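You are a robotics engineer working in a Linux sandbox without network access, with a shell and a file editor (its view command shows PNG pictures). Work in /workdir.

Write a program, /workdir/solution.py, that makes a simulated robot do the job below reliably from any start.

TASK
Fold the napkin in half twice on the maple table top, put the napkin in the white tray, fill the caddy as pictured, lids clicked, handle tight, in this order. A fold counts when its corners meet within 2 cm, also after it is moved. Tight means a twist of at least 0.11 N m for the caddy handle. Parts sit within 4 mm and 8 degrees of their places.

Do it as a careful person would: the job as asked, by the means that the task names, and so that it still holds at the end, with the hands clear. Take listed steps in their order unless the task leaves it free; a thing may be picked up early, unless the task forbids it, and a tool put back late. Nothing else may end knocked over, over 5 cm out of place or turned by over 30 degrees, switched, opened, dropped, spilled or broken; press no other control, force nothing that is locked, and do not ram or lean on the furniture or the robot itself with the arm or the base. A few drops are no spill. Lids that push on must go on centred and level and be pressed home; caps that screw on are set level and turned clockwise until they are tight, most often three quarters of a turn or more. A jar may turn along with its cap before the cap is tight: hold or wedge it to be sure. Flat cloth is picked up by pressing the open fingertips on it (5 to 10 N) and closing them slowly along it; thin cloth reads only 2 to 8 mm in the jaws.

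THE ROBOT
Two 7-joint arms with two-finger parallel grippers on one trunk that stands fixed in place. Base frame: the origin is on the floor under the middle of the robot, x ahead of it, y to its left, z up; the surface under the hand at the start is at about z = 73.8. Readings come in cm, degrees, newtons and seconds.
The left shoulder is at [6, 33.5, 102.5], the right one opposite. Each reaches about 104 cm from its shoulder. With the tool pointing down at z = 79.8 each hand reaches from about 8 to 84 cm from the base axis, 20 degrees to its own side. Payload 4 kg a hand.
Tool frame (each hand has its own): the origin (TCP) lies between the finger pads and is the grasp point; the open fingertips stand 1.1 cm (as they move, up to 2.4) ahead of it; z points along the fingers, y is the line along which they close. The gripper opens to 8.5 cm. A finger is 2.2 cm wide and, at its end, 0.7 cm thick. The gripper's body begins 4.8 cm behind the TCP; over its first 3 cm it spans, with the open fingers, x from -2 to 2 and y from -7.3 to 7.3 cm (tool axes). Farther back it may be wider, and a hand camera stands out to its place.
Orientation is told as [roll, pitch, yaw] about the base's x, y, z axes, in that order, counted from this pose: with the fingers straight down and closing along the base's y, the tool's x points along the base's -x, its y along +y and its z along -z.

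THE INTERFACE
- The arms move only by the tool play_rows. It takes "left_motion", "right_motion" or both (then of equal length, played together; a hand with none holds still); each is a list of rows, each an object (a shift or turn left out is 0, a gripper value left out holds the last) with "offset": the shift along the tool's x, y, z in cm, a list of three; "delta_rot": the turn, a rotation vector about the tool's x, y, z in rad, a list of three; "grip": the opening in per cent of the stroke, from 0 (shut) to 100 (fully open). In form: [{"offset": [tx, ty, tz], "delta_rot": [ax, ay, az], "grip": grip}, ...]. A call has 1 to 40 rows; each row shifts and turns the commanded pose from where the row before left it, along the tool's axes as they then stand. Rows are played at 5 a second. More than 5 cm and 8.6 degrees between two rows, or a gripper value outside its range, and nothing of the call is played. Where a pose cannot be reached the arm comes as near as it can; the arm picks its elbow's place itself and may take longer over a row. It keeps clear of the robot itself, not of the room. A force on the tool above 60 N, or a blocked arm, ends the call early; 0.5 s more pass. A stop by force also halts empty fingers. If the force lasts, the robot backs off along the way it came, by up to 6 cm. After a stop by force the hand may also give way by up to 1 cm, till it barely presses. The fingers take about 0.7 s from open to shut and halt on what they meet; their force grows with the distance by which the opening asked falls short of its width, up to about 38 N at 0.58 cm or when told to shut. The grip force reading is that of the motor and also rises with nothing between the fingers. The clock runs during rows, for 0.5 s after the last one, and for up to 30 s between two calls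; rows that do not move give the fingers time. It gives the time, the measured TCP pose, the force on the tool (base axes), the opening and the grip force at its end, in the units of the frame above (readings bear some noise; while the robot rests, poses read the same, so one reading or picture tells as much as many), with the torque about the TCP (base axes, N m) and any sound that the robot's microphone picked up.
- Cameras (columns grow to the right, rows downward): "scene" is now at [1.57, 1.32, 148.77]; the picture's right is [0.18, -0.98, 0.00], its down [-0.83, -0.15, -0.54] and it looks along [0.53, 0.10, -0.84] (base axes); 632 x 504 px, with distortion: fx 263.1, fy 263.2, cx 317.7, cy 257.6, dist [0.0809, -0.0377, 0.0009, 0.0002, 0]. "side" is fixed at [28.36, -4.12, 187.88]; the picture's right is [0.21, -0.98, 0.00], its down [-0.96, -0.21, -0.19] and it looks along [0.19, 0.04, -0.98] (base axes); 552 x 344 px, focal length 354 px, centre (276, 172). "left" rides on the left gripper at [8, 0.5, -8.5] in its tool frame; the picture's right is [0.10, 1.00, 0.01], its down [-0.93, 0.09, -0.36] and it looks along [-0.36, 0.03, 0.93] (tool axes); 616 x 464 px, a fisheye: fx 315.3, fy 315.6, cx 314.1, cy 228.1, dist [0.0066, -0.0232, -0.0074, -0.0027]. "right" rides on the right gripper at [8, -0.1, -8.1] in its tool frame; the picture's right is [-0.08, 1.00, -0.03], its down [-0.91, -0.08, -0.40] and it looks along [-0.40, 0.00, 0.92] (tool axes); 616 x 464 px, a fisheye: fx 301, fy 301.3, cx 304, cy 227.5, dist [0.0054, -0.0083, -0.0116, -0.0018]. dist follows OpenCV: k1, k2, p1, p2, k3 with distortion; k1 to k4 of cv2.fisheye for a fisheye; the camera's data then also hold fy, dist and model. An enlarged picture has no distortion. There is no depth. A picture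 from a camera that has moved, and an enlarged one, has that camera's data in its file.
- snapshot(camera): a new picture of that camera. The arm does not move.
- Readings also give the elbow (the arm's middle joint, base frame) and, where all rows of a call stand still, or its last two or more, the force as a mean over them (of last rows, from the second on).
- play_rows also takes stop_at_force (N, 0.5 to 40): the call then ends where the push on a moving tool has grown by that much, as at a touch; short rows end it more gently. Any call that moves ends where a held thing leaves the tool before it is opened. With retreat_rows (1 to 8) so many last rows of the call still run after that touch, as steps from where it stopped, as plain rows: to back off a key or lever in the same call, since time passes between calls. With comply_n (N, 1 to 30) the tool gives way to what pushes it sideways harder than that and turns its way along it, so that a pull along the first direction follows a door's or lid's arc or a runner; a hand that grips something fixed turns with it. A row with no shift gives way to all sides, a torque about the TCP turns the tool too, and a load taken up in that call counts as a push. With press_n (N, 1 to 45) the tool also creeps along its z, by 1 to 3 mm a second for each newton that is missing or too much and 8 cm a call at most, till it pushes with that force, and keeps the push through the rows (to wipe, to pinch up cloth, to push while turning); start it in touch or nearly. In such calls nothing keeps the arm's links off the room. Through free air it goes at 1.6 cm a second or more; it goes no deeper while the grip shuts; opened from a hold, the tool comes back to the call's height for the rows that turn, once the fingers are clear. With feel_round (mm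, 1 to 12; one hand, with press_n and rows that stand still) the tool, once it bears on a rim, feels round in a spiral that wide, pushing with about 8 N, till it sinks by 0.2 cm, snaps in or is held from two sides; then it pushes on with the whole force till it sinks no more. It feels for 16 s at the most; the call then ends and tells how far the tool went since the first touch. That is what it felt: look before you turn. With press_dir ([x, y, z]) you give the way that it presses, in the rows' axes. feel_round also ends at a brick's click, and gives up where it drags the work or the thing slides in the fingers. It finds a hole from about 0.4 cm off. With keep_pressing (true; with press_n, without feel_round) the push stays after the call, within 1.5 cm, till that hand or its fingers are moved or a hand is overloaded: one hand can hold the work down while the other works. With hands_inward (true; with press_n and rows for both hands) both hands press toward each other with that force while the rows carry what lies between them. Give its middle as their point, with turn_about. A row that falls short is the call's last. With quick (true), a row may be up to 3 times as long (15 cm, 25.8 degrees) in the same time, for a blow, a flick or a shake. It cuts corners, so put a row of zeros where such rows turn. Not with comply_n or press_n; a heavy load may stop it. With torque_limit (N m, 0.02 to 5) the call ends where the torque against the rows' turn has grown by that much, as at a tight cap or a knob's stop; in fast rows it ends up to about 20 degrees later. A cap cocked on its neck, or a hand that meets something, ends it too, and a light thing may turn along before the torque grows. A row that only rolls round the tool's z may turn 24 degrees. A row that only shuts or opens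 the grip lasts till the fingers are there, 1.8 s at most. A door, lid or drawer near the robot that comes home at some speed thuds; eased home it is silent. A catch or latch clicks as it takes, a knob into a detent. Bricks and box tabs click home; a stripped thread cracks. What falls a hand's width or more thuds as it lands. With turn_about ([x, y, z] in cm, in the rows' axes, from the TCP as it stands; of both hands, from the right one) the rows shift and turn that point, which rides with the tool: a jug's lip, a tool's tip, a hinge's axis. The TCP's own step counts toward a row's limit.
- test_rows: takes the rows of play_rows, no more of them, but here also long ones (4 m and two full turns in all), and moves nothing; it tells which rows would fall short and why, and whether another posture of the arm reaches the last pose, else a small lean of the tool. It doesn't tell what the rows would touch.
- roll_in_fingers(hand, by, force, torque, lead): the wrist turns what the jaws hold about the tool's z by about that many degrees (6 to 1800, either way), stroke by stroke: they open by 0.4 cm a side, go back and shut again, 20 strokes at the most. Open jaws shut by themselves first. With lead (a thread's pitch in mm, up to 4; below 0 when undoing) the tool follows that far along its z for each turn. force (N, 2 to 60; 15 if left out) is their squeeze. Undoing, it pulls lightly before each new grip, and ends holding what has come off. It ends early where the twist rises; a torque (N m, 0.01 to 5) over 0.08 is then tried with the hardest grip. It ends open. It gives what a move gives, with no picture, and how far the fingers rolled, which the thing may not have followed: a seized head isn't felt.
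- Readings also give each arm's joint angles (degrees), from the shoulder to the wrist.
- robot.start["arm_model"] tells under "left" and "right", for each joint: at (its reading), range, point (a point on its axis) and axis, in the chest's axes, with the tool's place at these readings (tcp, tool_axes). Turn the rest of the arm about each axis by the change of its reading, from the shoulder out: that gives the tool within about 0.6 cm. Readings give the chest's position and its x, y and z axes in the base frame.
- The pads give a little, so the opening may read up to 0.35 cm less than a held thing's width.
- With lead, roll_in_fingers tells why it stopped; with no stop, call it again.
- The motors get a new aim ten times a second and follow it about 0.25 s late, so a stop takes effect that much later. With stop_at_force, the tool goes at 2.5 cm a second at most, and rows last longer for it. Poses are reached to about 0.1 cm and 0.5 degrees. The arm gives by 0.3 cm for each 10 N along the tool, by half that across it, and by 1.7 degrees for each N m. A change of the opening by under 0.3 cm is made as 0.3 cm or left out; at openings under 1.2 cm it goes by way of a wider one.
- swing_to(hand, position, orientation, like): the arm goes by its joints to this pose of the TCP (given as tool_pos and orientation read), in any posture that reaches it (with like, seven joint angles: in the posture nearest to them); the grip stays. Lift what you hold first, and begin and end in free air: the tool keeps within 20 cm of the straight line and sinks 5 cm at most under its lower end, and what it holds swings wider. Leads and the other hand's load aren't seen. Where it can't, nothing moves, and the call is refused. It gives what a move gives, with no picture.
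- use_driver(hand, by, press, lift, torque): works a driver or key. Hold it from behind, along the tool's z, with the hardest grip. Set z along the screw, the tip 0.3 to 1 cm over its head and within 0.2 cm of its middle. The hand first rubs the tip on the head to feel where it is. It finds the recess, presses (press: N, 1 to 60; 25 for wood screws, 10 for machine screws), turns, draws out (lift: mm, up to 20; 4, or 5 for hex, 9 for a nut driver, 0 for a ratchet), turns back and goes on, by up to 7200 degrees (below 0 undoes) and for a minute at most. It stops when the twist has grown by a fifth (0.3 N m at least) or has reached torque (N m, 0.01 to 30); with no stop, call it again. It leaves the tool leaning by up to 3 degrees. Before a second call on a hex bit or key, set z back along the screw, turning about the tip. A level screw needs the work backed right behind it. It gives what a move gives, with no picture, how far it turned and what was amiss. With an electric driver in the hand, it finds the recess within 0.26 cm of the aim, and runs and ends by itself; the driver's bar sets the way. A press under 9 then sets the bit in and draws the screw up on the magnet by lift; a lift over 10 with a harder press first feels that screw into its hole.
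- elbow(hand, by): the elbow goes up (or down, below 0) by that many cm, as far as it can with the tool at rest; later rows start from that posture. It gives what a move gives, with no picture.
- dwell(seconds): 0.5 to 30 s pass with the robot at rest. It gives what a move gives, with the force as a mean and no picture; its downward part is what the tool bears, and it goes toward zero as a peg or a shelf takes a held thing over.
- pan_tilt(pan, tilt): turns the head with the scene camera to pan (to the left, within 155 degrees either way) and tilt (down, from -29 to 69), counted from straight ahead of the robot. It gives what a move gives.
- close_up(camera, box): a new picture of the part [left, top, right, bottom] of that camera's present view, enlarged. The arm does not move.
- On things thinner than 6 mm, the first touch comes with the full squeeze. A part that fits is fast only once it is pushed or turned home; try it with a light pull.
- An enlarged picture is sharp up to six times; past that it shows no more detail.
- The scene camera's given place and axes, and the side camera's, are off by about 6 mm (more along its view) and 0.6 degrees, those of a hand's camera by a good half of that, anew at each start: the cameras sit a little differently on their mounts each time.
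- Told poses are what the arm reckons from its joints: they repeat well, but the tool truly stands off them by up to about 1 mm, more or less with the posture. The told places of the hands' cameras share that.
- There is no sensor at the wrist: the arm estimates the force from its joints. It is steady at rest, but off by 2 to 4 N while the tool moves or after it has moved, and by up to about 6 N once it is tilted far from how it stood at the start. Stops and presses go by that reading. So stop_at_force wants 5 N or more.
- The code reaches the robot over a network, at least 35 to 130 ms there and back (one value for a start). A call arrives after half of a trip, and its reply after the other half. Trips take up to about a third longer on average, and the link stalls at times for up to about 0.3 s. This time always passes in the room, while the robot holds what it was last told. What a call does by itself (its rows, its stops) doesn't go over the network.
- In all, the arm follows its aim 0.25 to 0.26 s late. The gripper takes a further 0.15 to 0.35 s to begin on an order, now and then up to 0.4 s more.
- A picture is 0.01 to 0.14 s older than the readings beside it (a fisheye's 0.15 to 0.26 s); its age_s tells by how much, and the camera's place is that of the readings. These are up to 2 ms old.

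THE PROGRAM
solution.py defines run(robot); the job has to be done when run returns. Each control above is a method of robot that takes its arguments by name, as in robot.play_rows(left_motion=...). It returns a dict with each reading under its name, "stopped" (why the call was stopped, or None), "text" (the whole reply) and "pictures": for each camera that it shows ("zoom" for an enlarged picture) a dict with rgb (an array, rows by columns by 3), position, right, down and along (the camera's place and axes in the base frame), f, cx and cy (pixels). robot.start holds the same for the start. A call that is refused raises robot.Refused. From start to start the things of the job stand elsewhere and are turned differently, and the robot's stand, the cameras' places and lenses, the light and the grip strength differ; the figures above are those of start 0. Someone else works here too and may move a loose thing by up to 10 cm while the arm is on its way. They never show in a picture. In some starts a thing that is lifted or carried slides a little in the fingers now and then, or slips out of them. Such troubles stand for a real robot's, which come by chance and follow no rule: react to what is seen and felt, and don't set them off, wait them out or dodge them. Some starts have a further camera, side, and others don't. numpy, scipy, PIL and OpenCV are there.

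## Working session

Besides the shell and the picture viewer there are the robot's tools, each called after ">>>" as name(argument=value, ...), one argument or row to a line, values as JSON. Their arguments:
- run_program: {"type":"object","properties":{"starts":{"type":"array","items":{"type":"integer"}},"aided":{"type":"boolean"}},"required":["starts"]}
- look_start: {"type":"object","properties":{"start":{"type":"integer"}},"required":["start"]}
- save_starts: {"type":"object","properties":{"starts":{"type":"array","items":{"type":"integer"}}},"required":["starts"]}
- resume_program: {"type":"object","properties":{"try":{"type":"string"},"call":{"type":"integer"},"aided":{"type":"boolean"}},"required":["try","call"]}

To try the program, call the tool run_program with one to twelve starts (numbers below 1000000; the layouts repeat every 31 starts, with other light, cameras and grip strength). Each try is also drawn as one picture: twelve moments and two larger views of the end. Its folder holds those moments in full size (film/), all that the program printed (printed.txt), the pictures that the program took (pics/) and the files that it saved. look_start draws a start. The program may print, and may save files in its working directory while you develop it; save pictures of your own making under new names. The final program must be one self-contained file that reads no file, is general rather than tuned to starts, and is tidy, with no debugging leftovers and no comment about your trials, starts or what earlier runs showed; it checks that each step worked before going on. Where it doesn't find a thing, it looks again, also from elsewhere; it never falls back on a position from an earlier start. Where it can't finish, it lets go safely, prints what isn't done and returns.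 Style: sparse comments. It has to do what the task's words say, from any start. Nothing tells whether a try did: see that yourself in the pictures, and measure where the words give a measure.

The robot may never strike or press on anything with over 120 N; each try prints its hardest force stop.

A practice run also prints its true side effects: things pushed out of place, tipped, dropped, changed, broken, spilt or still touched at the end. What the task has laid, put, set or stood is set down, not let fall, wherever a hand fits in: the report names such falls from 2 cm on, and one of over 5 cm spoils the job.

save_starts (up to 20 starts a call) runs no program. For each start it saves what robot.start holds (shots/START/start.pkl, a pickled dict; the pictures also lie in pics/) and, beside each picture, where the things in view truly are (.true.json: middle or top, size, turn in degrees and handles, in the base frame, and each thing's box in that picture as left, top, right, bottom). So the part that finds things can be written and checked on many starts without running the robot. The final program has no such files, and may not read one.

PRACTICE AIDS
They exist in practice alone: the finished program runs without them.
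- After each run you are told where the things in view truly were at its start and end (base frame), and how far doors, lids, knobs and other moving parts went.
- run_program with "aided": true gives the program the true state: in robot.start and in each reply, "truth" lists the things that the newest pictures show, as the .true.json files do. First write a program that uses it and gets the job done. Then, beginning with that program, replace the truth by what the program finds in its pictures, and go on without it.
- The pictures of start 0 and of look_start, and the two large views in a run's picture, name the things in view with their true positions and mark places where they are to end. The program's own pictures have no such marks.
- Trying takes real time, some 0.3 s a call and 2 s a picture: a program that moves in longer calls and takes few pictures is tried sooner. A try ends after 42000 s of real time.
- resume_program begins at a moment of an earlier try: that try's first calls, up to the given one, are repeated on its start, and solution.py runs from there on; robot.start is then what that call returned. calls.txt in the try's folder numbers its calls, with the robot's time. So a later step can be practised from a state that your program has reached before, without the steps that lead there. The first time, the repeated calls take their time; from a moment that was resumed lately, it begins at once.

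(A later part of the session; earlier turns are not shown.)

```bash
cd /workdir && sed -n 595,1048p src/i_napkin.py; cat src/j_main.py
```

```text
    """Spreads the napkin, folds it twice and lays it in the tray."""

    def __init__(self, picker):
        self.picker, self.site, self.draper = picker, picker.site, Draper(picker.site)
        self.hidden, self.moved = self.site.cloth.spots[::40], set()
        self.misses, self.merits, self.hems_taken, self.slant = [], dict.fromkeys(self.site.bot.arms, 0), 0, 0
        self.folds, self.foldings, self.place, self.corners_toward, self.corner_spread = 0, 0, None, 0., 0.
        self.claims = self.claim_room()

    def lane(self):
        """How far from the table's end the spread napkin best fits between the caddy and the tray."""
        site, table = self.site, self.site.table
        posts = site.posts(['napkin', *site.parts])
        depth, side = table.local(posts).T
        middles = np.arange(table.local(site.caddy.xy)[1], table.local(site.tray.xy)[1], 0.5)
        overlap = np.maximum(0, NAPKIN / 2 + 2.5 + posts[:, 2] - np.abs(side - middles[:, None]))
        weights = np.interp(depth, [14, 19, 32, 38], [7, 1, 0.6, 0])
        return middles[np.argmin((overlap * weights).max(1) - 0.001 * middles)]

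    def intrusion(self, name, spots, claims):
        """How far a part at each of these spots reaches into the lane or into claimed room."""
        kind, (depth, side) = KINDS[name[0]], self.site.table.local(spots).T
        aside = np.linalg.norm(np.array(spots)[:, None, :2] - claims[:, :2], axis=2) - kind.radius
        apart = np.hypot(np.maximum(0, aside), np.maximum(0, claims[:, 2] - self.site.level(kind.height)))
        return np.maximum((claims[:, 3] - apart).max(1), np.minimum(side - self.lane() + NAPKIN / 2 + 4, 40 - depth))

    def strays(self, claims):
        """The parts that lie in the way."""
        return [name for name, part in self.site.parts.items() if self.intrusion(name, part_posts(name, part), claims).max() > 0]

    def claim_room(self):
        """The room for taking up overhanging corners, where that is easy and few parts have to make way."""
        cleared = copy.copy(self.site)
        cleared.parts = {}
        return np.vstack([self.place_for(kind, Draper(cleared), lambda place: 12 * len(self.strays(place.claims()))).claims()
                          for kind in (Turner, Tower)])

    def put_aside(self, name):
        def wanted(spots):
            margin = 2.5 if name[0] == 'shaker' else 1
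            return -20 * np.maximum(0, self.intrusion(name, spots, self.claims) + margin) - 0.05 * self.site.table.local(spots)[:, 1]

        self.moved.add(name)
        self.picker.move(name, *self.picker.free_spot(name, wanted))

    def effort(self, name):
        """How hard a part is to grip; a low one with cloth close round it may be half covered."""
        part, cloth = self.site.parts[name], self.site.cloth
        around = np.sum(np.linalg.norm(cloth.spots - part.xy, axis=1) < 3.5) * cloth.cell ** 2
        return min(grip.cost for grip in self.picker.grips(name, part)) + 15 * around * (name[0] != 'shaker')

    def clear_lane(self):
        """Move the parts aside that can be gripped; true when none is left in the way or hidden."""
        if self.picker.name:
            self.picker.recover()
        while self.moved:
            with contextlib.suppress(Trouble):
                name = self.moved.pop()
                if not self.site.state_of(name):
                    self.picker.search(name)
        if len(self.site.parts) == 2 * len(WELLS) + 1:
            self.hidden = self.hidden[:0]
        for _ in range(12):
            costs = {name: self.effort(name) for name in self.strays(self.claims)}
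            log('strays', {title(n): round(c) for n, c in costs.items()}) if costs else 0  # DEV
            if not costs or min(costs.values()) > 70:
                break
            try:
                self.picker.persist(self.put_aside, min(costs, key=costs.get), tries=2)
            except Trouble:
                self.picker.recover()
                return False
        log('parts', len(self.site.parts), len(self.hidden)) if len(self.site.parts) < 9 else 0  # DEV
        return not self.strays(self.claims) and len(self.hidden) < 8

    def is_free(self, spots):
        site = self.site
        by_rim = site.in_tray(spots, 0.) & ~site.in_tray(spots, -5.)
        return (site.room_at(spots, ['napkin']) > 0.8) & ~by_rim & (site.table.local(spots)[:, 0] > 2.4)

    def tips(self):
        """Pinches across the cloth's outermost points, the thinnest being worth the most."""
        cloth, tips = self.site.cloth, []
        spots = cloth.footprint()[::5]
        free = spots[self.is_free(spots)]
        for end in free[np.unique(np.argmax(free @ way(np.arange(0, 360, 15)), axis=0))] if len(free) else []:
            xy = free[np.linalg.norm(free - end, axis=1) < 5.5].mean(0)
            area = 5 * cloth.cell ** 2 * np.sum(np.linalg.norm(spots - end, axis=1) < 6)
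            if all(norm(xy - other.pinch.xy) > 1 for other in tips):
                tips.append(Hold(35 - area, Pinch(xy, heading(end - xy) + 90, 5.4, 14, False), heading(xy - end)))
        return tips

    def hem_holds(self):
        border = self.site.cloth.border
        plainness = ndimage.minimum_filter1d(border.plainness, 3, mode='wrap')
        return [Hold(30 * plain - 5, Pinch(xy + 0.85 * way(yaw + 90), yaw, 5.6, 14, False), yaw + 90)
                for xy, yaw, plain in zip(border.xy, border.yaw, plainness) if plain > 0.55]

    def corner_hold(self, corner, edge, slant=0):
        """A pinch on one of a corner's hems, far enough from the corner to leave that uncreased."""
        border, toward, side = self.site.cloth.border, corner.yaw + 90 * edge, 2 * edge - 1
        xy = corner.xy + spun((5.6, -0.85 * side), toward) - 2.35 * way(toward + side * slant)
        plainness = border.plainness[np.linalg.norm(border.xy - xy - 0.5 * way(toward), axis=1).argmin()]
        return Hold(20 + 60 * plainness - slant, Pinch(xy, toward + side * slant, 4.7, 14, True), corner.yaw + 45, side)

    def ply_holds(self):
        """Light pinches well inside the cloth, which take its upper ply alone and so undo a fold."""
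        spots = self.site.cloth.inner_spots()
        return [Hold(150 if self.folds else -100, Pinch(spots[np.argmax(spots @ way(yaw))], yaw + 45, 4.5, 7, False), yaw + 180)
                for yaw in self.site.table.yaw + np.array([135, -135])]

    def holds(self, arm):
        """Where a hand pinches next: best at a corner next to the one that is held, else at the cloth's trailing end.

        The cloth only hangs flat if each hand has the hem that is to be its side hem.
        """
        site, holds = self.site, self.tips() + self.hem_holds() + self.ply_holds()
        holder = arm.other if arm.other in self.draper.held else None
        for corner, edge in itertools.product(site.cloth.corners, (0, 1)):
            hold = self.corner_hold(corner, edge)
            gain = 20 if hold.side == arm.side else -40
            if holder and hold.side == arm.side:
                gain += np.interp(norm(holder.tip - at(corner.xy, site.table.z)), [16, 24, 30], [0, 40, 70])
            holds.append(hold._replace(worth=hold.worth + gain))
        spots = np.array([hold.pinch.xy for hold in holds])
        flaws = sum(60 * (np.linalg.norm(spots - miss, axis=1) < 2.5) for miss in self.misses) + 400 * ~self.is_free(spots)
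        if holder:
            apart = np.linalg.norm(spots - holder.tip[:2], axis=1)
            too_near = (apart < 15) | ((holder.tip[:2] - spots) @ site.table.inward < 0)
            flaws = flaws + 2.5 * site.table.local(spots)[:, 0] + np.abs(apart - 27) + 500 * too_near
        return sorted((hold._replace(worth=hold.worth - flaw) for hold, flaw in zip(holds, flaws)), key=lambda hold: -hold.worth)

    def plan(self, left, right):
        return self.draper.plan(dict(zip(self.site.bot.arms, (left, right))), self.site.table.spot(8, self.lane()))

    def take_corner(self):
        """Pinch the napkin with a free hand; false if it offers no hold."""
        site, draper, goal = self.site, self.draper, self.site.table.spot(8, self.lane())
        holder, self.misses = next(iter(draper.held), None), []
        for harder in (0, 3, 3, 4):
            options = []
            for arm, hold in [(arm, hold) for arm in site.bot.arms if arm is not holder for hold in self.holds(arm)]:
                if all(-hold.worth < option[0] for option in options):
                    spin = wrap(site.table.yaw + 180 - hold.inward) + 90 * arm.side
                    plan = draper.plan({arm: hold.pinch._replace(force=hold.pinch.force + harder)}, goal, spin)
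                    options.append((plan.cost - hold.worth, arm, plan, hold))
            cost, arm, plan, hold = min(options, key=lambda option: option[0], default=[np.inf] * 4)
            if cost > 250:
                break
            log('take', round(cost), plan.pinches[arm][2:], 'proper' * (hold.side == arm.side))  # DEV
            if holder and not self.misses:
                draper.carry(dict(xy=draper.station.xy + 2.5 * unit(plan.pinches[arm].xy - draper.station.xy)))
            try:
                draper.pinch(plan, hold.inward + 90 * arm.side)
                self.merits[arm] = 50 * (hold.side == arm.side)
                return True
            except Missed:
                self.misses.append(plan.pinches[arm].xy)
                self.glance() if holder else self.look()
        return False

    def fetch_corner(self):
        """Slide a near corner to the table's edge and turn it outward, if its hand does not reach it upright."""
        table = self.site.table
        for arm, corner, edge in zip(self.site.bot.arms, self.site.cloth.near_corners(), (1, 0)):
            side_hem, depth = corner.yaw + 90 * edge, table.local(corner.xy)[0]
            spin, offset = wrap(table.yaw + 10 * arm.side - side_hem), spun((3.5, -4.5 * arm.side), side_hem)
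            if norm(corner.xy + 6 * way(side_hem) - arm.shoulder[:2]) > STRETCH and 1.3 < depth < 14 and abs(spin) < 40:
                goal = corner.xy - (depth - 0.3) * table.inward + spun(offset, spin)
                self.draper.slide(corner.xy + offset, side_hem + 90, [(goal, spin)])
                self.look()

    def take_hem(self):
        """Pinch two neighbouring corners at once, where they lie free. A slanting pinch lets a hand lean out farther."""
        self.fetch_corner()
        corners, options = self.site.cloth.near_corners(), []
        for slants in itertools.product((0, 15, 30), repeat=2) if corners else ():
            pinches = [self.corner_hold(*place).pinch._replace(force=15 + 2 * self.hems_taken)
                       for place in zip(corners, (1, 0), slants)]
            if self.is_free(np.array([pinch.xy for pinch in pinches])).all():
                options += [(sum(slants), plan) for plan in (self.plan(*pinches), self.plan(*pinches[::-1]))]
        self.slant, plan = min(options, key=lambda option: 2 * option[0] + option[1].cost, default=(0, None))
        if plan and plan.cost < 140:
            with contextlib.suppress(Missed):
                self.draper.pinch(plan)
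        return bool(self.draper.held)

    def draw_in(self, side, depth, height):
        """Pull the napkin along the lane until all of it, or a corner for the free hand, is on the table."""
        table, held = self.site.table, self.draper.held
        for _ in range(7):
            self.glance()
            tail = table.local(self.site.cloth.spots)[:, 0].min()
            if tail > 0.8 or len(held) == 1 and self.holds(next(iter(held)).other)[0].worth > 80:
                break
            depth += (2 if len(held) == 2 else 3.5) - tail
            depth, height = min(depth, 31), height + max(0, depth - 31) / 0.7
            self.draper.carry(dict(xy=table.spot(depth, side), height=height), speed=1.5)

    def trail(self, first, last):
        """Let the napkin hang from one hand and draw it over the table's edge along the lane."""
        table, lane = self.site.table, self.lane()
        channel = table.spot(0, lane + first)[0] - STAND_FRONT
        self.draper.hang(lane + first, 44, -np.clip(channel - 2, 4, 8))
        self.draper.carry(dict(height=34), dict(xy=table.spot(4, lane + first), height=24),
                          dict(xy=table.spot(14, lane + (first + last) / 2), height=14),
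                          dict(xy=table.spot(30, lane + last), height=9, pitch=-10))
        self.draw_in(lane + last, 30, 9)

    def drape(self, widest, depth):
        """Let the napkin hang taut between both hands and lay it out along the lane, unless it is bunched up."""
        draper, lane = self.draper, self.lane()
        draper.hang(lane - 14 + np.clip(draper.station.span, 20, 28) / 2, 33, 8)
        draper.stretch(widest)
        if draper.station.span < 21:
            draper.let_go([min(draper.held, key=self.merits.get)])
            return
        if draper.station.span < WHOLE_HEM:
            draper.carry(dict(xy=self.site.table.spot(3, lane), height=41, span=draper.station.span - 0.3))
            draper.shake()
        excess = max(0, draper.station.span - NAPKIN)
        depth, height = depth - 0.3 * excess, 4.5 + 0.8 * excess
        draper.carry(dict(xy=self.site.table.spot(-5, lane)))
        draper.drag_in(lane, depth, height)
        self.draw_in(lane, depth, height)

    def shift_aside(self):
        """Lay the napkin out lengthwise, off the parts that it hides or crowds."""
        site, table, lane = self.site, self.site.table, self.lane()
        avoid = np.vstack([self.hidden] + [site.parts[name].xy for name in self.strays(self.claims)] * 100)

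        def covers(sides):
            start, end = table.spot(4, lane + sides[0]), table.spot(33, lane + sides[1])
            return np.sum(np.abs((avoid - start) @ perp(unit(end - start))) < 9)

        if self.take_corner():
            self.trail(*min(itertools.product((0, -9, 9), (11, 0, -10)), key=covers))
            self.draper.lay_down()

    def open_hem(self):
        """The near corners of the draped napkin; none if an edge is turned over, which shortens the hem."""
        cloth = self.site.cloth
        pair = cloth.near_corners() if len(self.draper.held) == 2 and cloth.area > 0.6 * NAPKIN ** 2 else ()
        return pair if pair and norm(pair[0].xy - pair[1].xy) > WHOLE_HEM else ()

    def free_one_hand(self):
        """Keep the better hold, or the one that leaves the other hand a good one."""
        draper = self.draper
        weaker = min(draper.held, key=lambda arm: self.holds(arm.other)[0].worth + self.merits[arm])
        if draper.station.span > NAPKIN:
            draper.carry(dict(span=NAPKIN + 2, height=draper.station.height - 0.4 * (draper.station.span - NAPKIN)))
        draper.let_go([weaker])

    def hand_over(self):
        """Pass the napkin from hand to hand while it lies doubled; once it lies singly, that would only twist it."""
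        draper = self.draper
        for _ in range(6):
            if len(draper.held) == 2:
                self.free_one_hand()
            if not self.take_corner():
                break
            self.folds = 0
            if len(draper.held) == 2:
                with contextlib.suppress(Slipped):
                    self.drape(41, 25)
            if len(draper.held) == 1:
                self.trail(*next(iter(draper.held)).side * np.array([-4, 7]))
            if not draper.held or self.site.cloth.area > 0.56 * NAPKIN ** 2 and 0 < draper.station.span < 34:
                break
            self.merits = {arm: merit - 20 for arm, merit in self.merits.items()}

    def free_length(self):
        """How much cloth lies between the hands and the near hem; None unless both hold it squarely by their corners.

        A side hem that runs over the caddy cannot be judged.
        """
        site, station = self.site, self.draper.station
        lengths = np.array([(station.xy - corner.xy) @ site.table.inward for corner, arm in zip(self.open_hem(), site.bot.arms)
                            if site.room_at(np.linspace(corner.xy, arm.tip[:2], 20), ['napkin', 'tray']).min() > 0] or [FREE_LENGTH])
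        log('lengths', lengths, 'span %.1f' % station.span, 'side', np.array([(c.xy - station.xy) @ site.table.leftward for c in self.open_hem()]))  # DEV
        is_square = station.span > WHOLE_HEM - 0.05 * self.slant and np.abs(lengths - FREE_LENGTH).max() < 0.8
        return lengths.mean() if is_square else None

    def place_for(self, kind, draper, surcharge=lambda place: 0):
        """Where along the table's edge a hand best takes overhanging corners; only the left one can tow to the tray."""
        table, lane, bot = self.site.table, self.lane(), self.site.bot
        choices = itertools.product(bot.arms, range(6, 29, 2)) if kind is Turner else itertools.product([bot.left], range(-16, 29, 2))
        places = [kind(draper, arm, table.spot(-kind.OVERHANG, lane + arm.side * side), table.yaw + arm.side * kind.SKEW)
                  for arm, side in choices]
        costs = [place.cost() + surcharge(place) + 0.3 * abs(table.local(place.corner)[1] - lane) for place in places]
        log('place', kind.__name__, places[np.argmin(costs)].arm.name, round(table.local(places[np.argmin(costs)].corner)[1]), round(min(costs)))  # DEV
        return places[np.argmin(costs)]

    def packet(self):
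        """The folded napkin, if its corners meet. Plies that do not meet make it too large or break its checks.

        The limits begin with a margin of safety, which shrinks each time that the napkin is folded anew.
        """
        site, packet, leeway = self.site, self.site.cloth.packet(self.site.table.yaw), min(self.foldings - 1, 4)
        excess = np.array([packet.length - NAPKIN / max(1, self.folds), packet.depth - NAPKIN / 2])
        if self.folds == 2 and site.in_tray(site.cloth.spots.mean(0), -4.):
            fits = np.abs(excess).max() < 3 and packet.area > 0.2 * NAPKIN ** 2
        else:
            droop = 1.5 * (site.table.local(packet.hem)[:, 0].max() < -1)
            fits = (np.all(excess > (-1.2, -1.2 - droop)) and excess.max() < 0.4 + 0.6 * self.folds + 0.1 * leeway
                    and excess.sum() < 1.2 + 0.8 * self.folds and packet.area > 0.92 * packet.length * packet.depth)
        is_neat = packet.flatness > 0.76 - 0.05 * (self.folds + leeway) and self.corner_spread < 2 + 0.1 * leeway
        return packet if self.folds and fits and is_neat else None

    def fold_once(self, length):
        """Draw half of the napkin in and carry its hem back, so that both hems hang over the table's edge alike."""
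        draper, table = self.draper, self.site.table
        self.place = self.place_for(Turner, draper)
        side = table.local(self.place.corner + NAPKIN / 2 * self.place.frame[0])[1]
        draper.hang(side, 33)
        draper.drag_in(side, length - 4.35)
        self.glance()
        corners(self.site, 'half')  # DEV
        depths, sides = table.local(self.site.cloth.spots).T
        sides = np.clip(sides[np.abs(depths - 3) < 2] - side, -17, 17)
        side += np.clip((sides.min(initial=0) + sides.max(initial=0)) / 2, -1, 1)
        draper.carry(*(dict(xy=table.spot(inward, side), height=height, pitch=-10) for inward, height in BACK_ARCH), speed=1.5)
        corners(self.site, 'down')  # DEV
        draper.drop_hem()
        self.folds, self.foldings, self.corner_spread = 1, self.foldings + 1, 0.
        corners(self.site, 'opened')  # DEV
        self.slide_strip(np.array([table.spot(-5.2, side + end * NAPKIN / 2) for end in (1, -1)]))

    def slide_strip(self, hem):
        """Bring the once folded napkin to where one end overhangs, pressing nearer to the end that has farther to go."""
        table, side = self.site.table, self.place.arm.side
        corner, far = hem[::side]
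        yaw = heading(hem[0] - hem[1]) - 90
        spin = wrap(table.yaw + side * Turner.SKEW - yaw)
        amiss = np.array([0, NAPKIN * way(Turner.SKEW)[1]]) - Turner.OVERHANG - table.local(hem[::side])[:, 0]
        offset = (far - corner) * (1 + abs(amiss[1]) / np.abs(amiss).sum()) / 3 + 9 * way(yaw)
        along = (self.place.corner - corner) @ table.leftward
        goal = corner + spun((amiss[0] + 0.15 * np.sign(amiss[0]), along * (abs(along) > 1.5)), table.yaw) + spun(offset, spin)
        self.draper.slide(corner + offset, yaw + 90, [(goal, spin)])

    def fold_again(self, strip):
        """A deep strip has one short ply, which must overhang too; a shallow one has a hem that hangs out of sight."""
        self.place = self.place or self.place_for(Turner, self.draper)
        table, arm = self.site.table, self.place.arm
        hem = strip.hem + np.interp(strip.depth - NAPKIN / 2, [-3, 0, 0.5, 1.1], [-3, 0, 0, 0.5]) * way(strip.yaw)
        askew = wrap(strip.yaw - table.yaw) - arm.side * Turner.SKEW
        inward, along = table.local(hem[::arm.side][0]) - table.local(self.place.corner)
        if -0.45 < inward < 0.35 and abs(along) < 2.5 and abs(askew) < 3:
            self.place, (corner, target) = None, strip.hem[::arm.side]
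            turner = Turner(self.draper, arm, corner, strip.yaw)
            covered = turner.turn_over(target)
            self.look()
            if self.site.cloth.area < 0.43 * NAPKIN ** 2:
                self.folds, self.corners_toward = 2, strip.yaw - 135 * arm.side
                self.corner_spread = pdist([*covered, *turner.outer_corners(covered.mean(0))]).max()
            log('seen spread %.1f' % self.corner_spread)  # DEV
        else:
            self.slide_strip(hem)

    def into_tray(self, square):
        """Slide the napkin's corners over the table's edge, turned so that they lie on the left, and tow it from there."""
        site, table = self.site, self.site.table
        middle = square.hem.mean(0) + 8.2 * way(square.yaw)
        toward = self.corners_toward + wrap(square.yaw + 45 - self.corners_toward, 90)
        spin = wrap(table.yaw + Tower.SKEW + 135 - toward)
        place = self.place_for(Tower, self.draper)
        here = Tower(self.draper, place.arm, square.hem[0], square.yaw)
        if site.in_tray(middle, -4.):
            self.draper.slide(middle, square.yaw, [(site.tray.xy, wrap(site.tray.yaw - square.yaw, 90))])
        elif site.in_tray(middle, 4.):
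            self.folds = 0
        elif abs(spin) < 10 and abs((here.corner - place.corner) @ table.inward) < 0.5 and here.cost() < place.cost() + 25:
            here.tow()
        else:
            halfway = [(table.spot(10, self.lane()), spin / 2)] * int(abs(spin) > 45)
            goal = place.corner + (square.length / 2, 8.2) @ place.frame
            self.draper.slide(middle, square.yaw, [*halfway, (goal, spin)])
            self.corners_toward = toward + spin

    def look(self):
        site = self.site
        if self.folds:
            site.park()
            site.look_at_tray()
            with contextlib.suppress(Trouble):
                site.look_at_cloth(site.table.spot(12, self.lane()), 32)
                site.look_at_cloth(site.cloth.spots.mean(0), 17)
        else:
            site.survey()
        if site.cloth.area < SMALLEST_HEAP:
            site.explore()
        self.hidden = self.hidden[site.cloth.read(site.cloth.mask, self.hidden) > 0.5]
        snapshot(self.site); p = self.site.cloth.packet(self.site.table.yaw)  # DEV
        log('packet', self.site.table.local(p.hem).round(1).tolist(), np.round(p[2:], 2)) if self.folds else 0  # DEV
        corner_zoom(site) if self.folds == 2 else 0  # DEV

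    def glance(self):
        self.site.look_at_cloth(self.site.table.spot(17, self.lane()))
        snapshot(self.site)  # DEV

    def start_over(self):
        if not self.clear_lane():
            self.shift_aside()
        elif not self.folds and self.hems_taken < 3 and self.take_hem():
            self.hems_taken += 1
            self.drape(NAPKIN, 29.8)
            if not self.open_hem():
                self.hems_taken += 1
            elif length := self.free_length():
                self.fold_once(length)
        else:
            self.hems_taken = 0
            self.hand_over()
        self.put_down()

    def is_hanging(self):
        station = self.draper.station
        return bool(self.draper.held) and (station.height > 20 or self.site.table.local(station.xy)[0] < 15)

    def put_down(self):
        """Lay down what is still held; where it hangs, draw it onto the table first."""
        draper = self.draper
        for attempt in range(3):
            with contextlib.suppress(Trouble):
                if self.is_hanging() and (attempt or draper.stuck or len(draper.held) == 2):
                    draper.unwind(self.lane())
                if self.is_hanging():
                    self.trail(0, 0)
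        draper.stuck = None
        if draper.held:
            draper.lay_down()

    def is_done(self):
        return bool(self.folds == 2 and self.packet()) and self.site.in_tray(self.site.cloth.spots, 0.).mean() > 0.97

    def fold_away(self):
        """Take the napkin on step by step, each time from how it is seen to lie."""
        stages = []
        for _ in range(60):
            stages.append(self.folds)
            packet = self.packet() if stages[-10:] != [self.folds] * 10 else None
            try:
                if packet:
                    (self.fold_again if self.folds == 1 else self.into_tray)(packet)
                else:
                    self.start_over()
            except Trouble as trouble:
                print(f'{trouble}; looking again')
                self.put_down()
            self.look()
            if self.is_done():
                return
            if SPY.over(): break  # DEV
        raise Trouble('the napkin does not lie folded in the tray')


def give_up(site):
    """Bring down whatever the hands still hold, and let go of it."""
    for arm in site.bot.arms:
        with contextlib.suppress(Trouble):
            if arm.gap > 0.08 and arm.reading('gripper_force') > 10:
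                arm.move(at(arm.pos, min(arm.pos[2], site.level(2.5))), speed=0.5, stop_at_force=6)
                arm.grip(arm.gap + 1.5)
                arm.move(arm.within_reach(arm.pos + 8 * UP, arm.axes), speed=2)


def run(robot):
    site = Site(Bot(robot))
    to_do = ['fold the napkin twice and put it in the tray', 'fill the caddy']
    try:
        site.explore()
        site.feel_table()
        site.calibrate()
        assembly = Assembly(Picker(site))
        Folder(assembly.picker).fold_away()
        del to_do[0]
        assembly.build()
        print('The napkin lies folded in the tray and the caddy is filled.')
    except Exception as trouble:
        print(f'Stopped: {trouble}. Not done: {"; ".join(to_do)}.')
        give_up(site)
    with contextlib.suppress(Trouble):
        site.park()
```

```bash
cd /workdir && sed -n 258,342p src/i_napkin.py; cat src/b_robot.py
```

```text
                   dict(xy=table.spot(depth, side), height=height, pitch=-30), speed=1.5)

    def drop_hem(self):
        """Loosen the grip, then open the outer fingers only, so that the hem falls over the table's edge."""
        bot, inward, gaps = self.bot, at(self.site.table.inward, 0), np.linspace(2, 4, 3)
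        self.held = {}
        bot.play({arm: [{'grip': 16}] for arm in bot.arms})
        bot.play({arm: arm.rows([(arm.pos - inward * (gap - 1) / 2, arm.axes) for gap in gaps], gaps) for arm in bot.arms})
        bot.move_both({arm: (arm.within_reach(arm.pos + 8 * UP, arm.axes), None) for arm in bot.arms}, speed=2)

    def let_go(self, arms, ahead=0.):
        arms = list(arms)
        self.held = {arm: axes for arm, axes in self.held.items() if arm not in arms}
        self.bot.play({arm: [{'grip': min(100, 35 + 12 * arm.gap)}, {}] for arm in arms})
        for step, speed in ((at(ahead * way(self.station.yaw if ahead else 0), 2), 1), (8 * UP, 2.5)):
            self.bot.move_both({arm: (arm.within_reach(arm.pos + step, arm.axes), None) for arm in arms}, speed=speed)
        self.site.park(*arms)
        if self.held:
            self.take_station(self.held, self.station.yaw)
        self.steady = []

    def unwind(self, side):
        """Keep the cloth in one hand only, and bring that arm into a fresh posture above the table."""
        site = self.site
        if len(self.held) == 2:
            self.let_go([self.stuck or self.bot.right])
        for arm in self.held:
            point, facing = at(site.table.spot(8, side), site.level(40)), site.table.yaw - TRAIL_TURN * arm.side
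            site.unwind(arm, point, tool(arm.bearing(point) + 180))
            self.take_station([arm], facing)
            self.held[arm], self.steady = tool(yaw_and_lean(arm.axes)[0] - facing), []

    def lay_down(self):
        with contextlib.suppress(Trouble):
            self.carry(dict(height=1.5), speed=1.5)
        if self.held:
            self.let_go(self.held, ahead=2.5)

    def slide(self, middle, spread, stops):
        """Press the open fingertips on the folded cloth and slide it through these places and turns."""
        site, options = self.site, []
        yaws, leans = tilted([spread + 90, spread - 90], range(-30, 31, 5))
        for arm in self.bot.arms:
            legs = [site.stances(arm, at(xy, site.level(0.9)), tip_reach(SCOOP_GAP), yaws + spin,
                                 leans @ turn(UP, -spin)[:2, :2], SCOOP_GAP, ['napkin']) for xy, spin in [(middle, 0), *stops]]
            for stances in zip(*legs):
                rolls = [arm.roll_of(pos, R) for _, pos, R in stances]
                options.append((sum(stance.cost for stance in stances) + 300 * (np.abs(np.diff(rolls)).max() > 180), arm, stances))
        cost, arm, ((_, pos, R), *stances) = min(options, key=lambda option: option[0])
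        log('slide', arm.name, round(cost))  # DEV
        site.park(arm.other)
        site.travel(arm, arm.within_reach(pos + 5 * UP, R), R, SCOOP_GAP)
        arm.move(pos, R, speed=1)
        tracks = {arm: [(pos, R)]}
        for stance in stances:
            extend(tracks, {arm: stance[1:]}, 0.8)
        arm.play([{}] * 7 + arm.rows(tracks[arm]) + [{}] * 2, press_n=8)
        arm.move(arm.within_reach(arm.pos + 6 * UP, arm.axes), speed=1.5)


class Overhang:
    """Corners of the folded napkin that hang over the table's edge, where a hand can take them all by their faces.

    Places on the cloth are told from these corners: along the hem that runs by the table's edge, and across it.
    """

    def __init__(self, draper, arm, corner, facing):
        self.draper, self.site, self.bot = draper, draper.site, draper.bot
        self.arm, self.corner, self.yaw = arm, corner, facing - 90 * arm.side
        self.frame = np.array([way(self.yaw), way(facing)])

    def stance(self):
        """The pose that has the lower finger beneath the corners."""
        arm, table = self.arm, self.site.table
        start = self.corner + self.BITE * self.frame[0]
        spot = start - self.frame[1] * (table.local(start)[0] + 1.8) / (self.frame[1] @ table.inward)
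        splay, lean, roll = np.array(list(itertools.product(range(5, 31, 5), range(50, 76, 5), range(-20, 31, 10)))).T
        headings = table.yaw + arm.side * (splay - 90)
        yaws, leans = headings - arm.side * (90 + roll), (way(headings) * lean).T
        points = at(spot, table.z - 3.1) + arm.side * SCOOP_GAP / 2 * tool(yaws, leans)[..., 1]
        stances = self.site.stances(arm, points, tip_reach(SCOOP_GAP), yaws, leans, SCOOP_GAP, ['napkin'], way(headings).T * 58)
        starts = np.array([self.run_up(pos, R) for _, pos, R in stances])
        room = self.site.clearance(starts, tool(yaws, leans), SCOOP_GAP, ['napkin'])
        crouch = np.array([[CROUCH - arm.stretch(p + 4 * UP, R) for p in (pos, start)] for (_, pos, R), start in zip(stances, starts)])
        costs = [stance.cost for stance in stances] + np.maximum(0, crouch) @ (80, 30)


STROKE = 8.5
UPPER_ARM, FOREARM, WRIST = 42.1, 31.5, 30.95
CROUCH, STRETCH = 26., 72.


class Arm:
    """Readings and kinematics of one arm."""

    def __init__(self, bot, name, model):
        self.bot, self.name = bot, name
        self.side = 1 if name == 'left' else -1
        self.model, self.chest = model, np.array(bot.state['chest position'])
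        self.shoulder = self.chest + at(model['point'][0], model['point'][1][2])

    def reading(self, key):
        return np.array(self.bot.state[f'{self.name}_{key}'], float)

    pos = property(lambda self: self.reading('tool_pos'))
    joints = property(lambda self: self.reading('joint angles'))
    force = property(lambda self: self.reading('force'))
    gap = property(lambda self: float(self.reading('finger_gap')))
    tip = property(lambda self: self.pos + self.axes[:, 2] * tip_reach(self.gap))
    other = property(lambda self: self.bot.right if self.side > 0 else self.bot.left)

    @property
    def axes(self):
        return Rotation.from_euler('xyz', self.reading('orientation'), degrees=True).as_matrix() @ TOOL_DOWN

    def pose_at(self, joints):
        model = self.model
        pos, R = np.array(model['tcp']), np.transpose(model['tool_axes'])
        for point, axis, change in list(zip(model['point'], model['axis'], joints - model['at']))[::-1]:
            pos, R = point + turn(axis, change) @ (pos - point), turn(axis, change) @ R
        return self.chest + pos, R

    def stretch(self, pos, R):
        return norm(pos - WRIST * R[:, 2] - self.shoulder)

    def bearing(self, pos, R=TOOL_DOWN):
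        return heading(at(pos, 0) - WRIST * R[:, 2] - self.shoulder)

    def roll_of(self, pos, R):
        """The wrist's roll at a pose, roughly; its stops lie near +-175 degrees."""
        return wrap(yaw_and_lean(R)[0] - self.bearing(pos, R) - self.side * 174)

    def strain(self, pos, axes, yaws):
        """How awkward each of many poses is for the arm."""
        wrists = pos - WRIST * axes[..., 2] - self.shoulder
        stretch = np.linalg.norm(wrists, axis=-1)
        bearing = np.arctan2(wrists[..., 1], wrists[..., 0])
        roll = np.abs(wrap(yaws - np.degrees(bearing) - self.side * 174))
        crook = np.arccos(np.clip((stretch ** 2 + FOREARM ** 2 - UPPER_ARM ** 2) / (2 * stretch * FOREARM), -1, 1))
        slope = np.arcsin(wrists[..., 2] / stretch) - crook
        forearm = np.stack([np.cos(slope) * np.cos(bearing), np.cos(slope) * np.sin(bearing), np.sin(slope)], -1)
        bend = np.degrees(np.arccos(np.clip((forearm * axes[..., 2]).sum(-1), -1, 1)))
        elbow_ahead = np.linalg.norm(wrists[..., :2], axis=-1) - FOREARM * np.cos(slope)
        from_other = np.linalg.norm(wrists + self.shoulder - self.other.shoulder, axis=-1)
        return (5 * np.maximum(0, stretch - 70) + 60 * np.maximum(0, stretch - STRETCH) + 15 * np.maximum(0, 17 - from_other)
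                + 6 * np.maximum(0, 32 - stretch) + 60 * np.maximum(0, CROUCH - stretch) + 7 * np.maximum(0, 3 - elbow_ahead)
                + 2 * np.maximum(0, roll - 130) + 0.03 * roll + 6 * np.maximum(0, bend - 108))

    def within_reach(self, pos, R):
        """The nearest pose on the same level that the arm reaches."""
        wrist = pos - WRIST * R[:, 2] - self.shoulder
        limits = np.sqrt(np.maximum(0, np.square([CROUCH, STRETCH]) - wrist[2] ** 2))
        return pos + at(unit(wrist[:2]) * np.clip(norm(wrist[:2]), *limits) - wrist[:2], 0)

    def detour(self, pos, R, start, speed):
        """A path that bends round the shoulder where the wrist would come too near to it."""
        poses = [start]
        for point, axes in self.path(pos, R, start, speed):
            poses += self.path(self.within_reach(point, axes), axes, poses[-1], 4.9)
        return poses[1:]

    def path(self, pos, R=None, start=None, speed=4.5, rows=None):
        """Poses on a straight line, the wrist rolling the way round that its stops allow."""
        p0, R0 = start or (self.pos, self.axes)
        pos, R = np.asarray(pos, float), R0 if R is None else R
        (yaw0, lean0), (yaw1, lean1) = yaw_and_lean(R0), yaw_and_lean(R)
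        roll0 = self.roll_of(p0, R0)
        if angle_between(R0, self.axes) < 20:
            roll0 += 360 * int((-self.side * self.joints[6] - roll0) / 270)
        swung = wrap(self.bearing(pos, R) - self.bearing(p0, R0))
        sweep = wrap(yaw1 - yaw0)
        roll1 = roll0 + sweep - swung
        if abs(roll1) > 180 and abs(sweep) > 2:
            sweep -= 360 * np.sign(roll1)
        swing = norm(lean1 - lean0)
        least = int(np.ceil(max(1, norm(pos - p0) / speed, np.hypot(abs(sweep) + 0.4 * swing, swing) / 8)))
        n = max(least, rows or 0)
        return [(p0 + (pos - p0) * s, tool(yaw0 + sweep * s, lean0 + (lean1 - lean0) * s))
                for s in np.arange(1, n + 1) / n]

    def rows(self, poses, gaps=None):
        p0, R0 = self.pos, self.axes
        rows = []
        for i, (p, R) in enumerate(poses):
            rows.append({'offset': (R0.T @ (p - p0)).tolist(), 'delta_rot': rotvec(R0.T @ R).tolist()})
            if gaps is not None:
                rows[-1]['grip'] = float(np.clip(100 * np.broadcast_to(gaps, len(poses))[i] / STROKE, 0, 100))
            p0, R0 = p, R
        return rows

    def play(self, rows, **options):
        return self.bot.play({self: rows}, **options)

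    def move(self, pos, R=None, gap=None, speed=4.5, settle=0, **options):
        poses = self.path(pos, R, speed=speed)
        return self.play(self.rows(poses + poses[-1:] * settle, gap), **options)

    def shift(self, by, **options):
        return self.move(self.pos + by, **options)

    def grip(self, gap):
        return self.play([{'grip': float(np.clip(100 * gap / STROKE, 0, 100))}])

    def raise_elbow(self):
        if abs(self.joints[2]) > 12:
            with contextlib.suppress(Trouble):
                self.bot.call('elbow', hand=self.name, by=25)

    def swing_to(self, pos, R, posture):
        angles = Rotation.from_matrix(R @ TOOL_DOWN).as_euler('xyz', degrees=True)
        self.bot.call('swing_to', hand=self.name, position=pos.tolist(), orientation=angles.tolist(), like=posture.tolist())

    def swing(self, pos, R):
        """Go to a pose by the joints, into the posture with the elbow up; from a much twisted posture in stages."""
        posture = np.array([-self.side * self.bearing(pos, R), 20, 0, 75, 0, 85, -self.side * self.roll_of(pos, R)])
        try:
            self.swing_to(pos, R, posture)
        except Trouble:
            for joints in np.linspace(self.joints, posture, 5)[1:-1]:
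                self.swing_to(*self.pose_at(joints), joints)
            self.swing_to(pos, R, posture)


class Bot:
    """The robot's controls with its latest readings."""

    def __init__(self, robot):
        self.robot = robot
        self.state = dict(robot.start)
        self.left, self.right = self.arms = [Arm(self, n, robot.start['arm_model'][n]) for n in ('left', 'right')]
        self.views = {name: View(p) for name, p in robot.start['pictures'].items()}
        self.mounts = {a.name: (a.axes.T @ (self.views[a.name].eye - a.pos), self.views[a.name].axes @ a.axes)
                       for a in self.arms}
        self.errors = {camera: np.zeros(6) for camera in self.views}
        self.whites = {camera: 0j for camera in self.views}
        self.wood = 0j
        self.clicks = 0

    def call(self, control, **arguments):
        try:
            reply = getattr(self.robot, control)(**arguments)
        except self.robot.Refused as refusal:
            raise Trouble(f'the robot refused a move: {refusal}') from refusal
        self.state.update(reply)
        self.clicks += bool(re.search(r'heard.*(snap|click)', reply.get('text') or ''))
        return reply

    def play(self, motions, **options):
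        """Play rows of one or both arms; gives why they were stopped, or None."""
        count = max(len(rows) for rows in motions.values())
        for first in range(0, count, 40):
            parts = {f'{arm.name}_motion': (rows + [{}] * (count - len(rows)))[first:first + 40]
                     for arm, rows in motions.items()}
            stopped = self.call('play_rows', **parts, **options)['stopped']
            if stopped:
                return stopped
        return None

    def move_both(self, goals, speed=4.5, gap=None, **options):
        n = max(len(arm.path(*goal, speed=speed)) for arm, goal in goals.items())
        return self.play({arm: arm.rows(arm.path(*goal, rows=n), gap) for arm, goal in goals.items()}, **options)

    def wait(self, seconds):
        self.call('dwell', seconds=seconds)

    def look(self, camera):
        self.views[camera] = View(self.call('snapshot', camera=camera)['pictures'][camera])
        return self.corrected(camera, self.views[camera])

    def corrected(self, camera, view):
        view = view.remounted(self.errors[camera], self.lens(camera).axes)
        view.white, view.wood = self.whites[camera], self.wood
        return view

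    def lens(self, camera):
        """The camera's present geometry as told, without taking a picture."""
        view = copy.copy(self.views[camera])
        if camera in self.mounts:
            arm = getattr(self, camera)
            view.eye, view.axes = arm.pos + arm.axes @ self.mounts[camera][0], self.mounts[camera][1] @ arm.axes.T
        return view

    def enlarge(self, camera, middle, share):
        size = self.views[camera].size
        half = size * share / 2
        middle = np.clip(middle, half, size - half)
        box = [int(round(v)) for v in (*(middle - half), *(middle + half))]
        return self.corrected(camera, View(self.call('close_up', camera=camera, box=box)['pictures']['zoom']))

    def zoom(self, camera, point, radius):
        lens = self.lens(camera)
        offset = np.asarray(point) - lens.eye
        depth = norm(offset) if camera in self.mounts else (offset @ lens.axes[2]) ** 2 / norm(offset)
        share = np.clip(2 * lens.focal[0] * np.arctan(radius / depth) / lens.size[1], 1 / 6, 0.9)
        return self.enlarge(camera, lens.project(point), share)

    def panorama(self):
        whole = self.look('scene')
        share = max(0.27, whole.focal[1] / whole.size[1] / 2)
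        middles = np.array(list(itertools.product((-1.5, -0.5, 0.5, 1.5), (0.5, -0.5)))) * 0.88 * share * whole.size
        return stitch(whole, [self.enlarge('scene', whole.centre + middle, share) for middle in middles])
```

```bash
cd /workdir && ls runs | tail -8; grep -v '^  #' runs/157_start201/log.txt | sed -n 1,90p | cut -c1-200
```

```text
156_start239
156_start243
156_start245
156_start247
157_start201
157_start216
157_start239
157_start247
calib [-0.01 -0.61  0.42 -0.18 -0.03 -0.01 -0.09  0.44 -0.6   0.18  0.06  0.13] rms 0.1669459398594484 [12, 10, 5, 10, 8]
CHECK z 0.01 9 [0.18 0.09 0.13 0.16 0.08 0.15 0.16 0.15 0.18]
NAP 0 call 23 0.22
place Turner right 20 254
place Tower left 68 694
lane 47.891961705999165
strays {'yellow shaker': 0, 'purple shaker': 7, 'blue lid': 0, 'pink lid': 18, 'yellow lid': 1}
strays {'purple shaker': 7, 'blue lid': 0, 'pink lid': 18, 'yellow lid': 0}
strays {'purple shaker': 7, 'blue lid': 0, 'pink lid': 18}
strays {'purple shaker': 7, 'pink lid': 18}
strays {'pink lid': 10}
take -21 (5.6, 14, False) 
pinched 1 [('left', [16.6, 43.8], 0.11)]
NAP 1 call 87 0.41
take -140 (4.7, 14, True) proper
pinched 2 [('right', [6.2, 43.1], 0.43)]
stretched 22.4 -> 28.2 pull 1.7 1
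NAP 2 call 102 0.72
NAP 3 call 116 0.74
pinched 15 [('left', [6.0, 60.4], 0.19), ('right', [6.9, 30.0], 0.51)]
stretched 30.2 -> 31.6 pull 0.7 5
NAP 4 call 134 0.85
lengths [26.44 26.37] span 31.6 side [ 15.7  -16.15]
place Turner right 20 194
NAP 5 call 139 0.75
  half -1.6,19.3,-4.3 20.6,19.5,3.5 20.2,52.0,3.8 -1.7,51.1,-4.6 g 0.19 0.19 call 140
  down -1.9,19.7,-4.6 -2.2,20.3,-0.5 -2.2,53.0,-0.4 -1.0,51.2,-6.3 g 0.19 0.19 call 142
  opened -0.8,19.6,-5.0 -1.9,20.7,-4.9 -1.1,52.8,-4.6 -1.3,51.4,-6.3 g 4.05 3.97 call 146
slide left 4
NAP 6 call 155 0.49 -1.9,21.0,-4.3 -2.6,22.1,-3.7 1.7,52.5,0.1 -0.2,51.4,0.2 near [1.4 1.4 2.2 2.2] spread 32.1
packet [[-0.1, 52.8], [-3.1, 20.4]] [ 32.51  16.23 519.88   0.88]
slide left 3
NAP 7 call 163 0.5 -2.4,21.3,-4.2 -3.1,22.5,-3.5 3.8,52.3,0.1 1.8,51.3,0.2 near [1.6 1.6 2.3 2.3] spread 31.9
packet [[2.0, 52.7], [-3.7, 20.7]] [ 32.47  16.32 526.18   0.86]
slide right 3
NAP 8 call 171 0.5 -2.5,21.2,-3.4 -3.0,22.3,-2.7 3.8,52.3,0.1 1.8,51.2,0.2 near [1.4 1.4 2.3 2.3] spread 32.0
packet [[2.0, 52.6], [-3.7, 20.8]] [ 32.39  16.44 531.63   0.85]
slide right 4
NAP 9 call 179 0.51 -2.8,21.0,-2.3 -3.0,22.2,-1.6 3.8,52.3,0.1 1.8,51.2,0.2 near [1.4 1.4 2.3 2.3] spread 32.1
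packet [[2.0, 52.7], [-3.5, 20.8]] [ 32.35  16.58 536.78   0.85]
slide right 3
NAP 10 call 187 0.51 -2.9,21.2,-1.4 -2.9,22.3,-0.9 3.7,52.4,0.1 1.8,51.2,0.2 near [1.2 1.2 2.3 2.3] spread 31.9
packet [[2.0, 52.7], [-3.3, 21.0]] [ 32.13  16.59 537.07   0.84]
PRINT 193 the hand met something on its way beneath the corners; looking again
NAP 11 call 197 0.51 -2.9,21.2,-1.4 -2.9,22.3,-0.9 3.7,52.4,0.1 1.8,51.2,0.2 near [1.2 1.2 2.3 2.3] spread 31.9
packet [[2.0, 52.7], [-3.3, 21.0]] [ 32.15  16.59 537.26   0.84]
place Turner right 20 251
PRINT 203 the hand met something on its way beneath the corners; looking again
NAP 12 call 207 0.51 -2.9,21.2,-1.4 -2.9,22.3,-0.9 3.7,52.4,0.1 1.8,51.2,0.2 near [1.2 1.2 2.3 2.3] spread 31.9
packet [[2.0, 52.7], [-3.3, 21.0]] [ 32.13  16.58 537.14   0.84]
place Turner right 20 308
PRINT 213 the hand met something on its way beneath the corners; looking again
NAP 13 call 217 0.51 -2.9,21.2,-1.4 -2.9,22.3,-0.9 3.7,52.4,0.1 1.8,51.2,0.2 near [1.2 1.2 2.3 2.3] spread 31.9
packet [[2.0, 52.7], [-3.3, 21.0]] [ 32.13  16.59 537.07   0.84]
place Turner right 20 365
PRINT 223 the hand met something on its way beneath the corners; looking again
NAP 14 call 227 0.51 -2.9,21.2,-1.4 -2.9,22.3,-0.9 3.7,52.4,0.1 1.8,51.2,0.2 near [1.2 1.2 2.3 2.3] spread 31.9
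packet [[2.0, 52.7], [-3.3, 21.0]] [ 32.13  16.59 537.05   0.84]
place Turner right 20 422
PRINT 233 the hand met something on its way beneath the corners; looking again
NAP 15 call 237 0.51 -2.9,21.2,-1.4 -2.9,22.3,-0.9 3.7,52.4,0.1 1.8,51.2,0.2 near [1.2 1.2 2.3 2.3] spread 31.9
packet [[2.0, 52.7], [-3.3, 21.0]] [ 32.13  16.59 537.19   0.84]
take -143 (4.5, 7, False) 
pinched 7 [('right', [4.0, 25.8], 0.43)]
NAP 16 call 246 0.24 34.4,37.5,2.8 33.7,39.2,3.7 21.9,45.6,-0.0 19.1,50.8,-0.0 near [2.1 2.1 5.9 5.9] spread 20.5
take 30 (5.6, 14, False) 
pinched 6 [('left', [12.9, 45.7], 0.16)]
stretched 16.3 -> 24.3 pull 1.9 1
NAP 17 call 260 0.34
take -85 (4.7, 14, True) proper
pinched 1 [('right', [9.4, 49.1], 0.32)]
stretched 16.1 -> 21.1 pull 1.7 1
NAP 18 call 279 0.78
NAP 19 call 281 0.78
NAP 20 call 295 0.82
pinched 35 [('left', [5.0, 66.1], 0.19), ('right', [6.2, 36.1], 0.43)]
stretched 30.1 -> 31.6 pull 1.6 5
NAP 21 call 313 0.84
lengths [26.6  26.38] span 31.6 side [ 15.41 -16.3 ]
place Turner left 70 446
NAP 22 call 318 0.76
  half 20.8,70.2,3.4 20.6,37.7,3.5 -1.2,37.6,-3.9 -0.3,68.9,-3.9 g 0.19 0.19 call 319
  down -1.9,69.5,-0.6 -2.0,37.2,-0.6 -1.2,37.5,-4.7 -0.9,68.7,-4.0 g 0.19 0.19 call 321
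  opened -1.1,69.1,-6.1 -1.3,37.3,-6.2 0.1,37.5,-6.3 0.4,68.4,-5.6 g 4.05 4.0 call 325
slide right 4
NAP 23 call 334 0.48 -2.1,67.4,-4.4 0.5,37.5,0.2 0.4,37.7,0.1 -0.5,67.3,-4.2 near [1.6 0.2 0.2 1.6] spread 30.4
packet [[-2.7, 69.2], [0.4, 37.3]] [ 32.1   16.15 495.43   0.9 ]
slide right 3
NAP 24 call 342 0.48 -2.1,67.3,-4.6 2.1,37.8,0.2 1.9,37.9,0.1 -0.4,67.3,-4.3 near [1.7 0.2 0.2 1.7] spread 30.2
packet [[-3.3, 69.0], [2.0, 37.4]] [ 32.06  16.2  496.44   0.9 ]
```

```bash
cd /workdir && grep -n '^  #' runs/157_start201/log.txt | awk -F'#' '{print $2}' | awk '$1>=186 && $1<=205' | cut -c1-420; echo; grep -v '^  #' runs/157_start201/log.txt | grep -n "place\|PRINT" | sed -n 12,70p | cut -c1-120
```

```text
186 close_up {'camera': 'scene', 'box': [128, 181, 445, 434]} r0.6 t  
187 close_up {'camera': 'scene', 'box': [248, 251, 429, 395]} r0.5 t  
188 play_rows  r2.1 t379.0 R [25.31, -34.71, 93.13] [-48.0, -4.5, 173.9] F[1.1, -2.5, 1.2] g5.97 j[-48, 22, 7, 130, -30, 73, 68] 
189 play_rows  r1.5 t381.5 R [20.09, -24.01, 78.49] [-74.9, 9.6, -179.8] F[-1.1, -0.6, -1.2] g5.97 j[-61, 75, -3, 136, -42, 48, 118] 
190 play_rows {'stop_at_force': 10} r1.3 t383.7 R [20.12, -24.1, 74.65] [-75.0, 9.7, -179.3] F[-1.6, -0.3, -0.1] g5.97 j[-61, 81, -3, 131, -42, 47, 119] 
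191 play_rows {'stop_at_force': 10} r0.5 t384.5 R [20.13, -24.1, 74.67] [-74.9, 9.7, -179.3] F[-1.7, -0.2, -0.2] g5.97 j[-61, 81, -3, 131, -42, 47, 119] 
192 play_rows  r0.5 t385.2 R [20.22, -23.98, 74.67] [-74.4, 9.7, -179.2] F[-1.3, -1.0, -0.5] g5.97 j[-61, 81, -4, 132, -42, 46, 119] 
193 play_rows  r0.6 t386.0 R [20.18, -24.1, 78.52] [-74.7, 9.7, -179.8] F[-1.6, -1.4, -1.2] g5.97 j[-62, 75, -4, 136, -41, 48, 118] 
194 play_rows  r2.6 t390.1 R [34.05, -53.91, 106.87] [0.1, -0.2, 143.5] F[0.3, 0.3, 1.1] g5.97 j[-29, 6, 9, 96, -1, 78, 1] 
195 close_up {'camera': 'scene', 'box': [61, 150, 308, 347]} r0.5 t  
196 close_up {'camera': 'scene', 'box': [128, 181, 445, 434]} r0.6 t  
197 close_up {'camera': 'scene', 'box': [248, 251, 429, 395]} r0.5 t  
198 play_rows  r1.7 t393.4 R [25.21, -34.68, 93.14] [-48.5, -4.1, 173.7] F[-0.4, -0.6, -0.5] g5.97 j[-48, 22, 8, 130, -31, 74, 70] 
199 play_rows  r1.5 t396.0 R [20.01, -24.09, 78.51] [-74.6, 9.3, -179.5] F[-2.1, -2.3, -0.9] g5.97 j[-61, 75, -3, 136, -41, 48, 118] 
200 play_rows {'stop_at_force': 10} r1.6 t398.2 R [20.15, -24.06, 74.58] [-74.7, 9.8, -179.5] F[-2.3, -2.1, 0.2] g5.97 j[-62, 81, -3, 132, -42, 46, 119] 
201 play_rows {'stop_at_force': 10} r0.5 t398.9 R [20.15, -24.07, 74.59] [-74.6, 9.8, -179.5] F[-2.2, -2.1, 0.5] g5.97 j[-62, 81, -3, 132, -42, 46, 119] 
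202 play_rows  r0.8 t400.1 R [20.16, -24.07, 74.59] [-74.7, 9.8, -179.5] F[-2.6, -1.6, -1.0] g5.97 j[-65, 81, -7, 132, -38, 44, 115] 
203 play_rows  r0.6 t400.9 R [20.15, -24.02, 78.64] [-75.0, 9.3, -179.6] F[-1.3, -0.6, -2.2] g5.97 j[-65, 75, -7, 136, -38, 46, 112] 
204 play_rows  r2.6 t405.0 R [34.14, -53.92, 107.04] [-0.4, 0.1, 143.5] F[-0.8, -0.7, 0.7] g5.97 j[-35, 6, 2, 96, -1, 78, 1] 
205 close_up {'camera': 'scene', 'box': [61, 150, 308, 347]} r0.6 t  

60:PRINT 233 the hand met something on its way beneath the corners; looking again
80:place Turner left 70 446
91:PRINT 349 the hand met something on its way beneath the corners; looking again
94:place Turner left 76 467
98:PRINT 368 the hand met something on its way beneath the corners; looking again
101:place Turner right 26 478
108:PRINT 395 the hand met something on its way beneath the corners; looking again
111:place Turner right 20 479
115:PRINT 414 the hand met something on its way beneath the corners; looking again
161:place Turner left 64 493
169:PRINT 658 the left hand does not reach its place; looking again
172:place Turner left 70 507
176:PRINT 677 the hand met something on its way beneath the corners; looking again
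179:place Turner left 76 534
183:PRINT 695 the hand met something on its way beneath the corners; looking again
186:place Turner right 26 542
193:PRINT 722 the hand met something on its way beneath the corners; looking again
196:place Turner right 20 546
243:place Turner right 20 546
260:PRINT 980 the hand met something on its way beneath the corners; looking again
263:place Turner left 64 563
```

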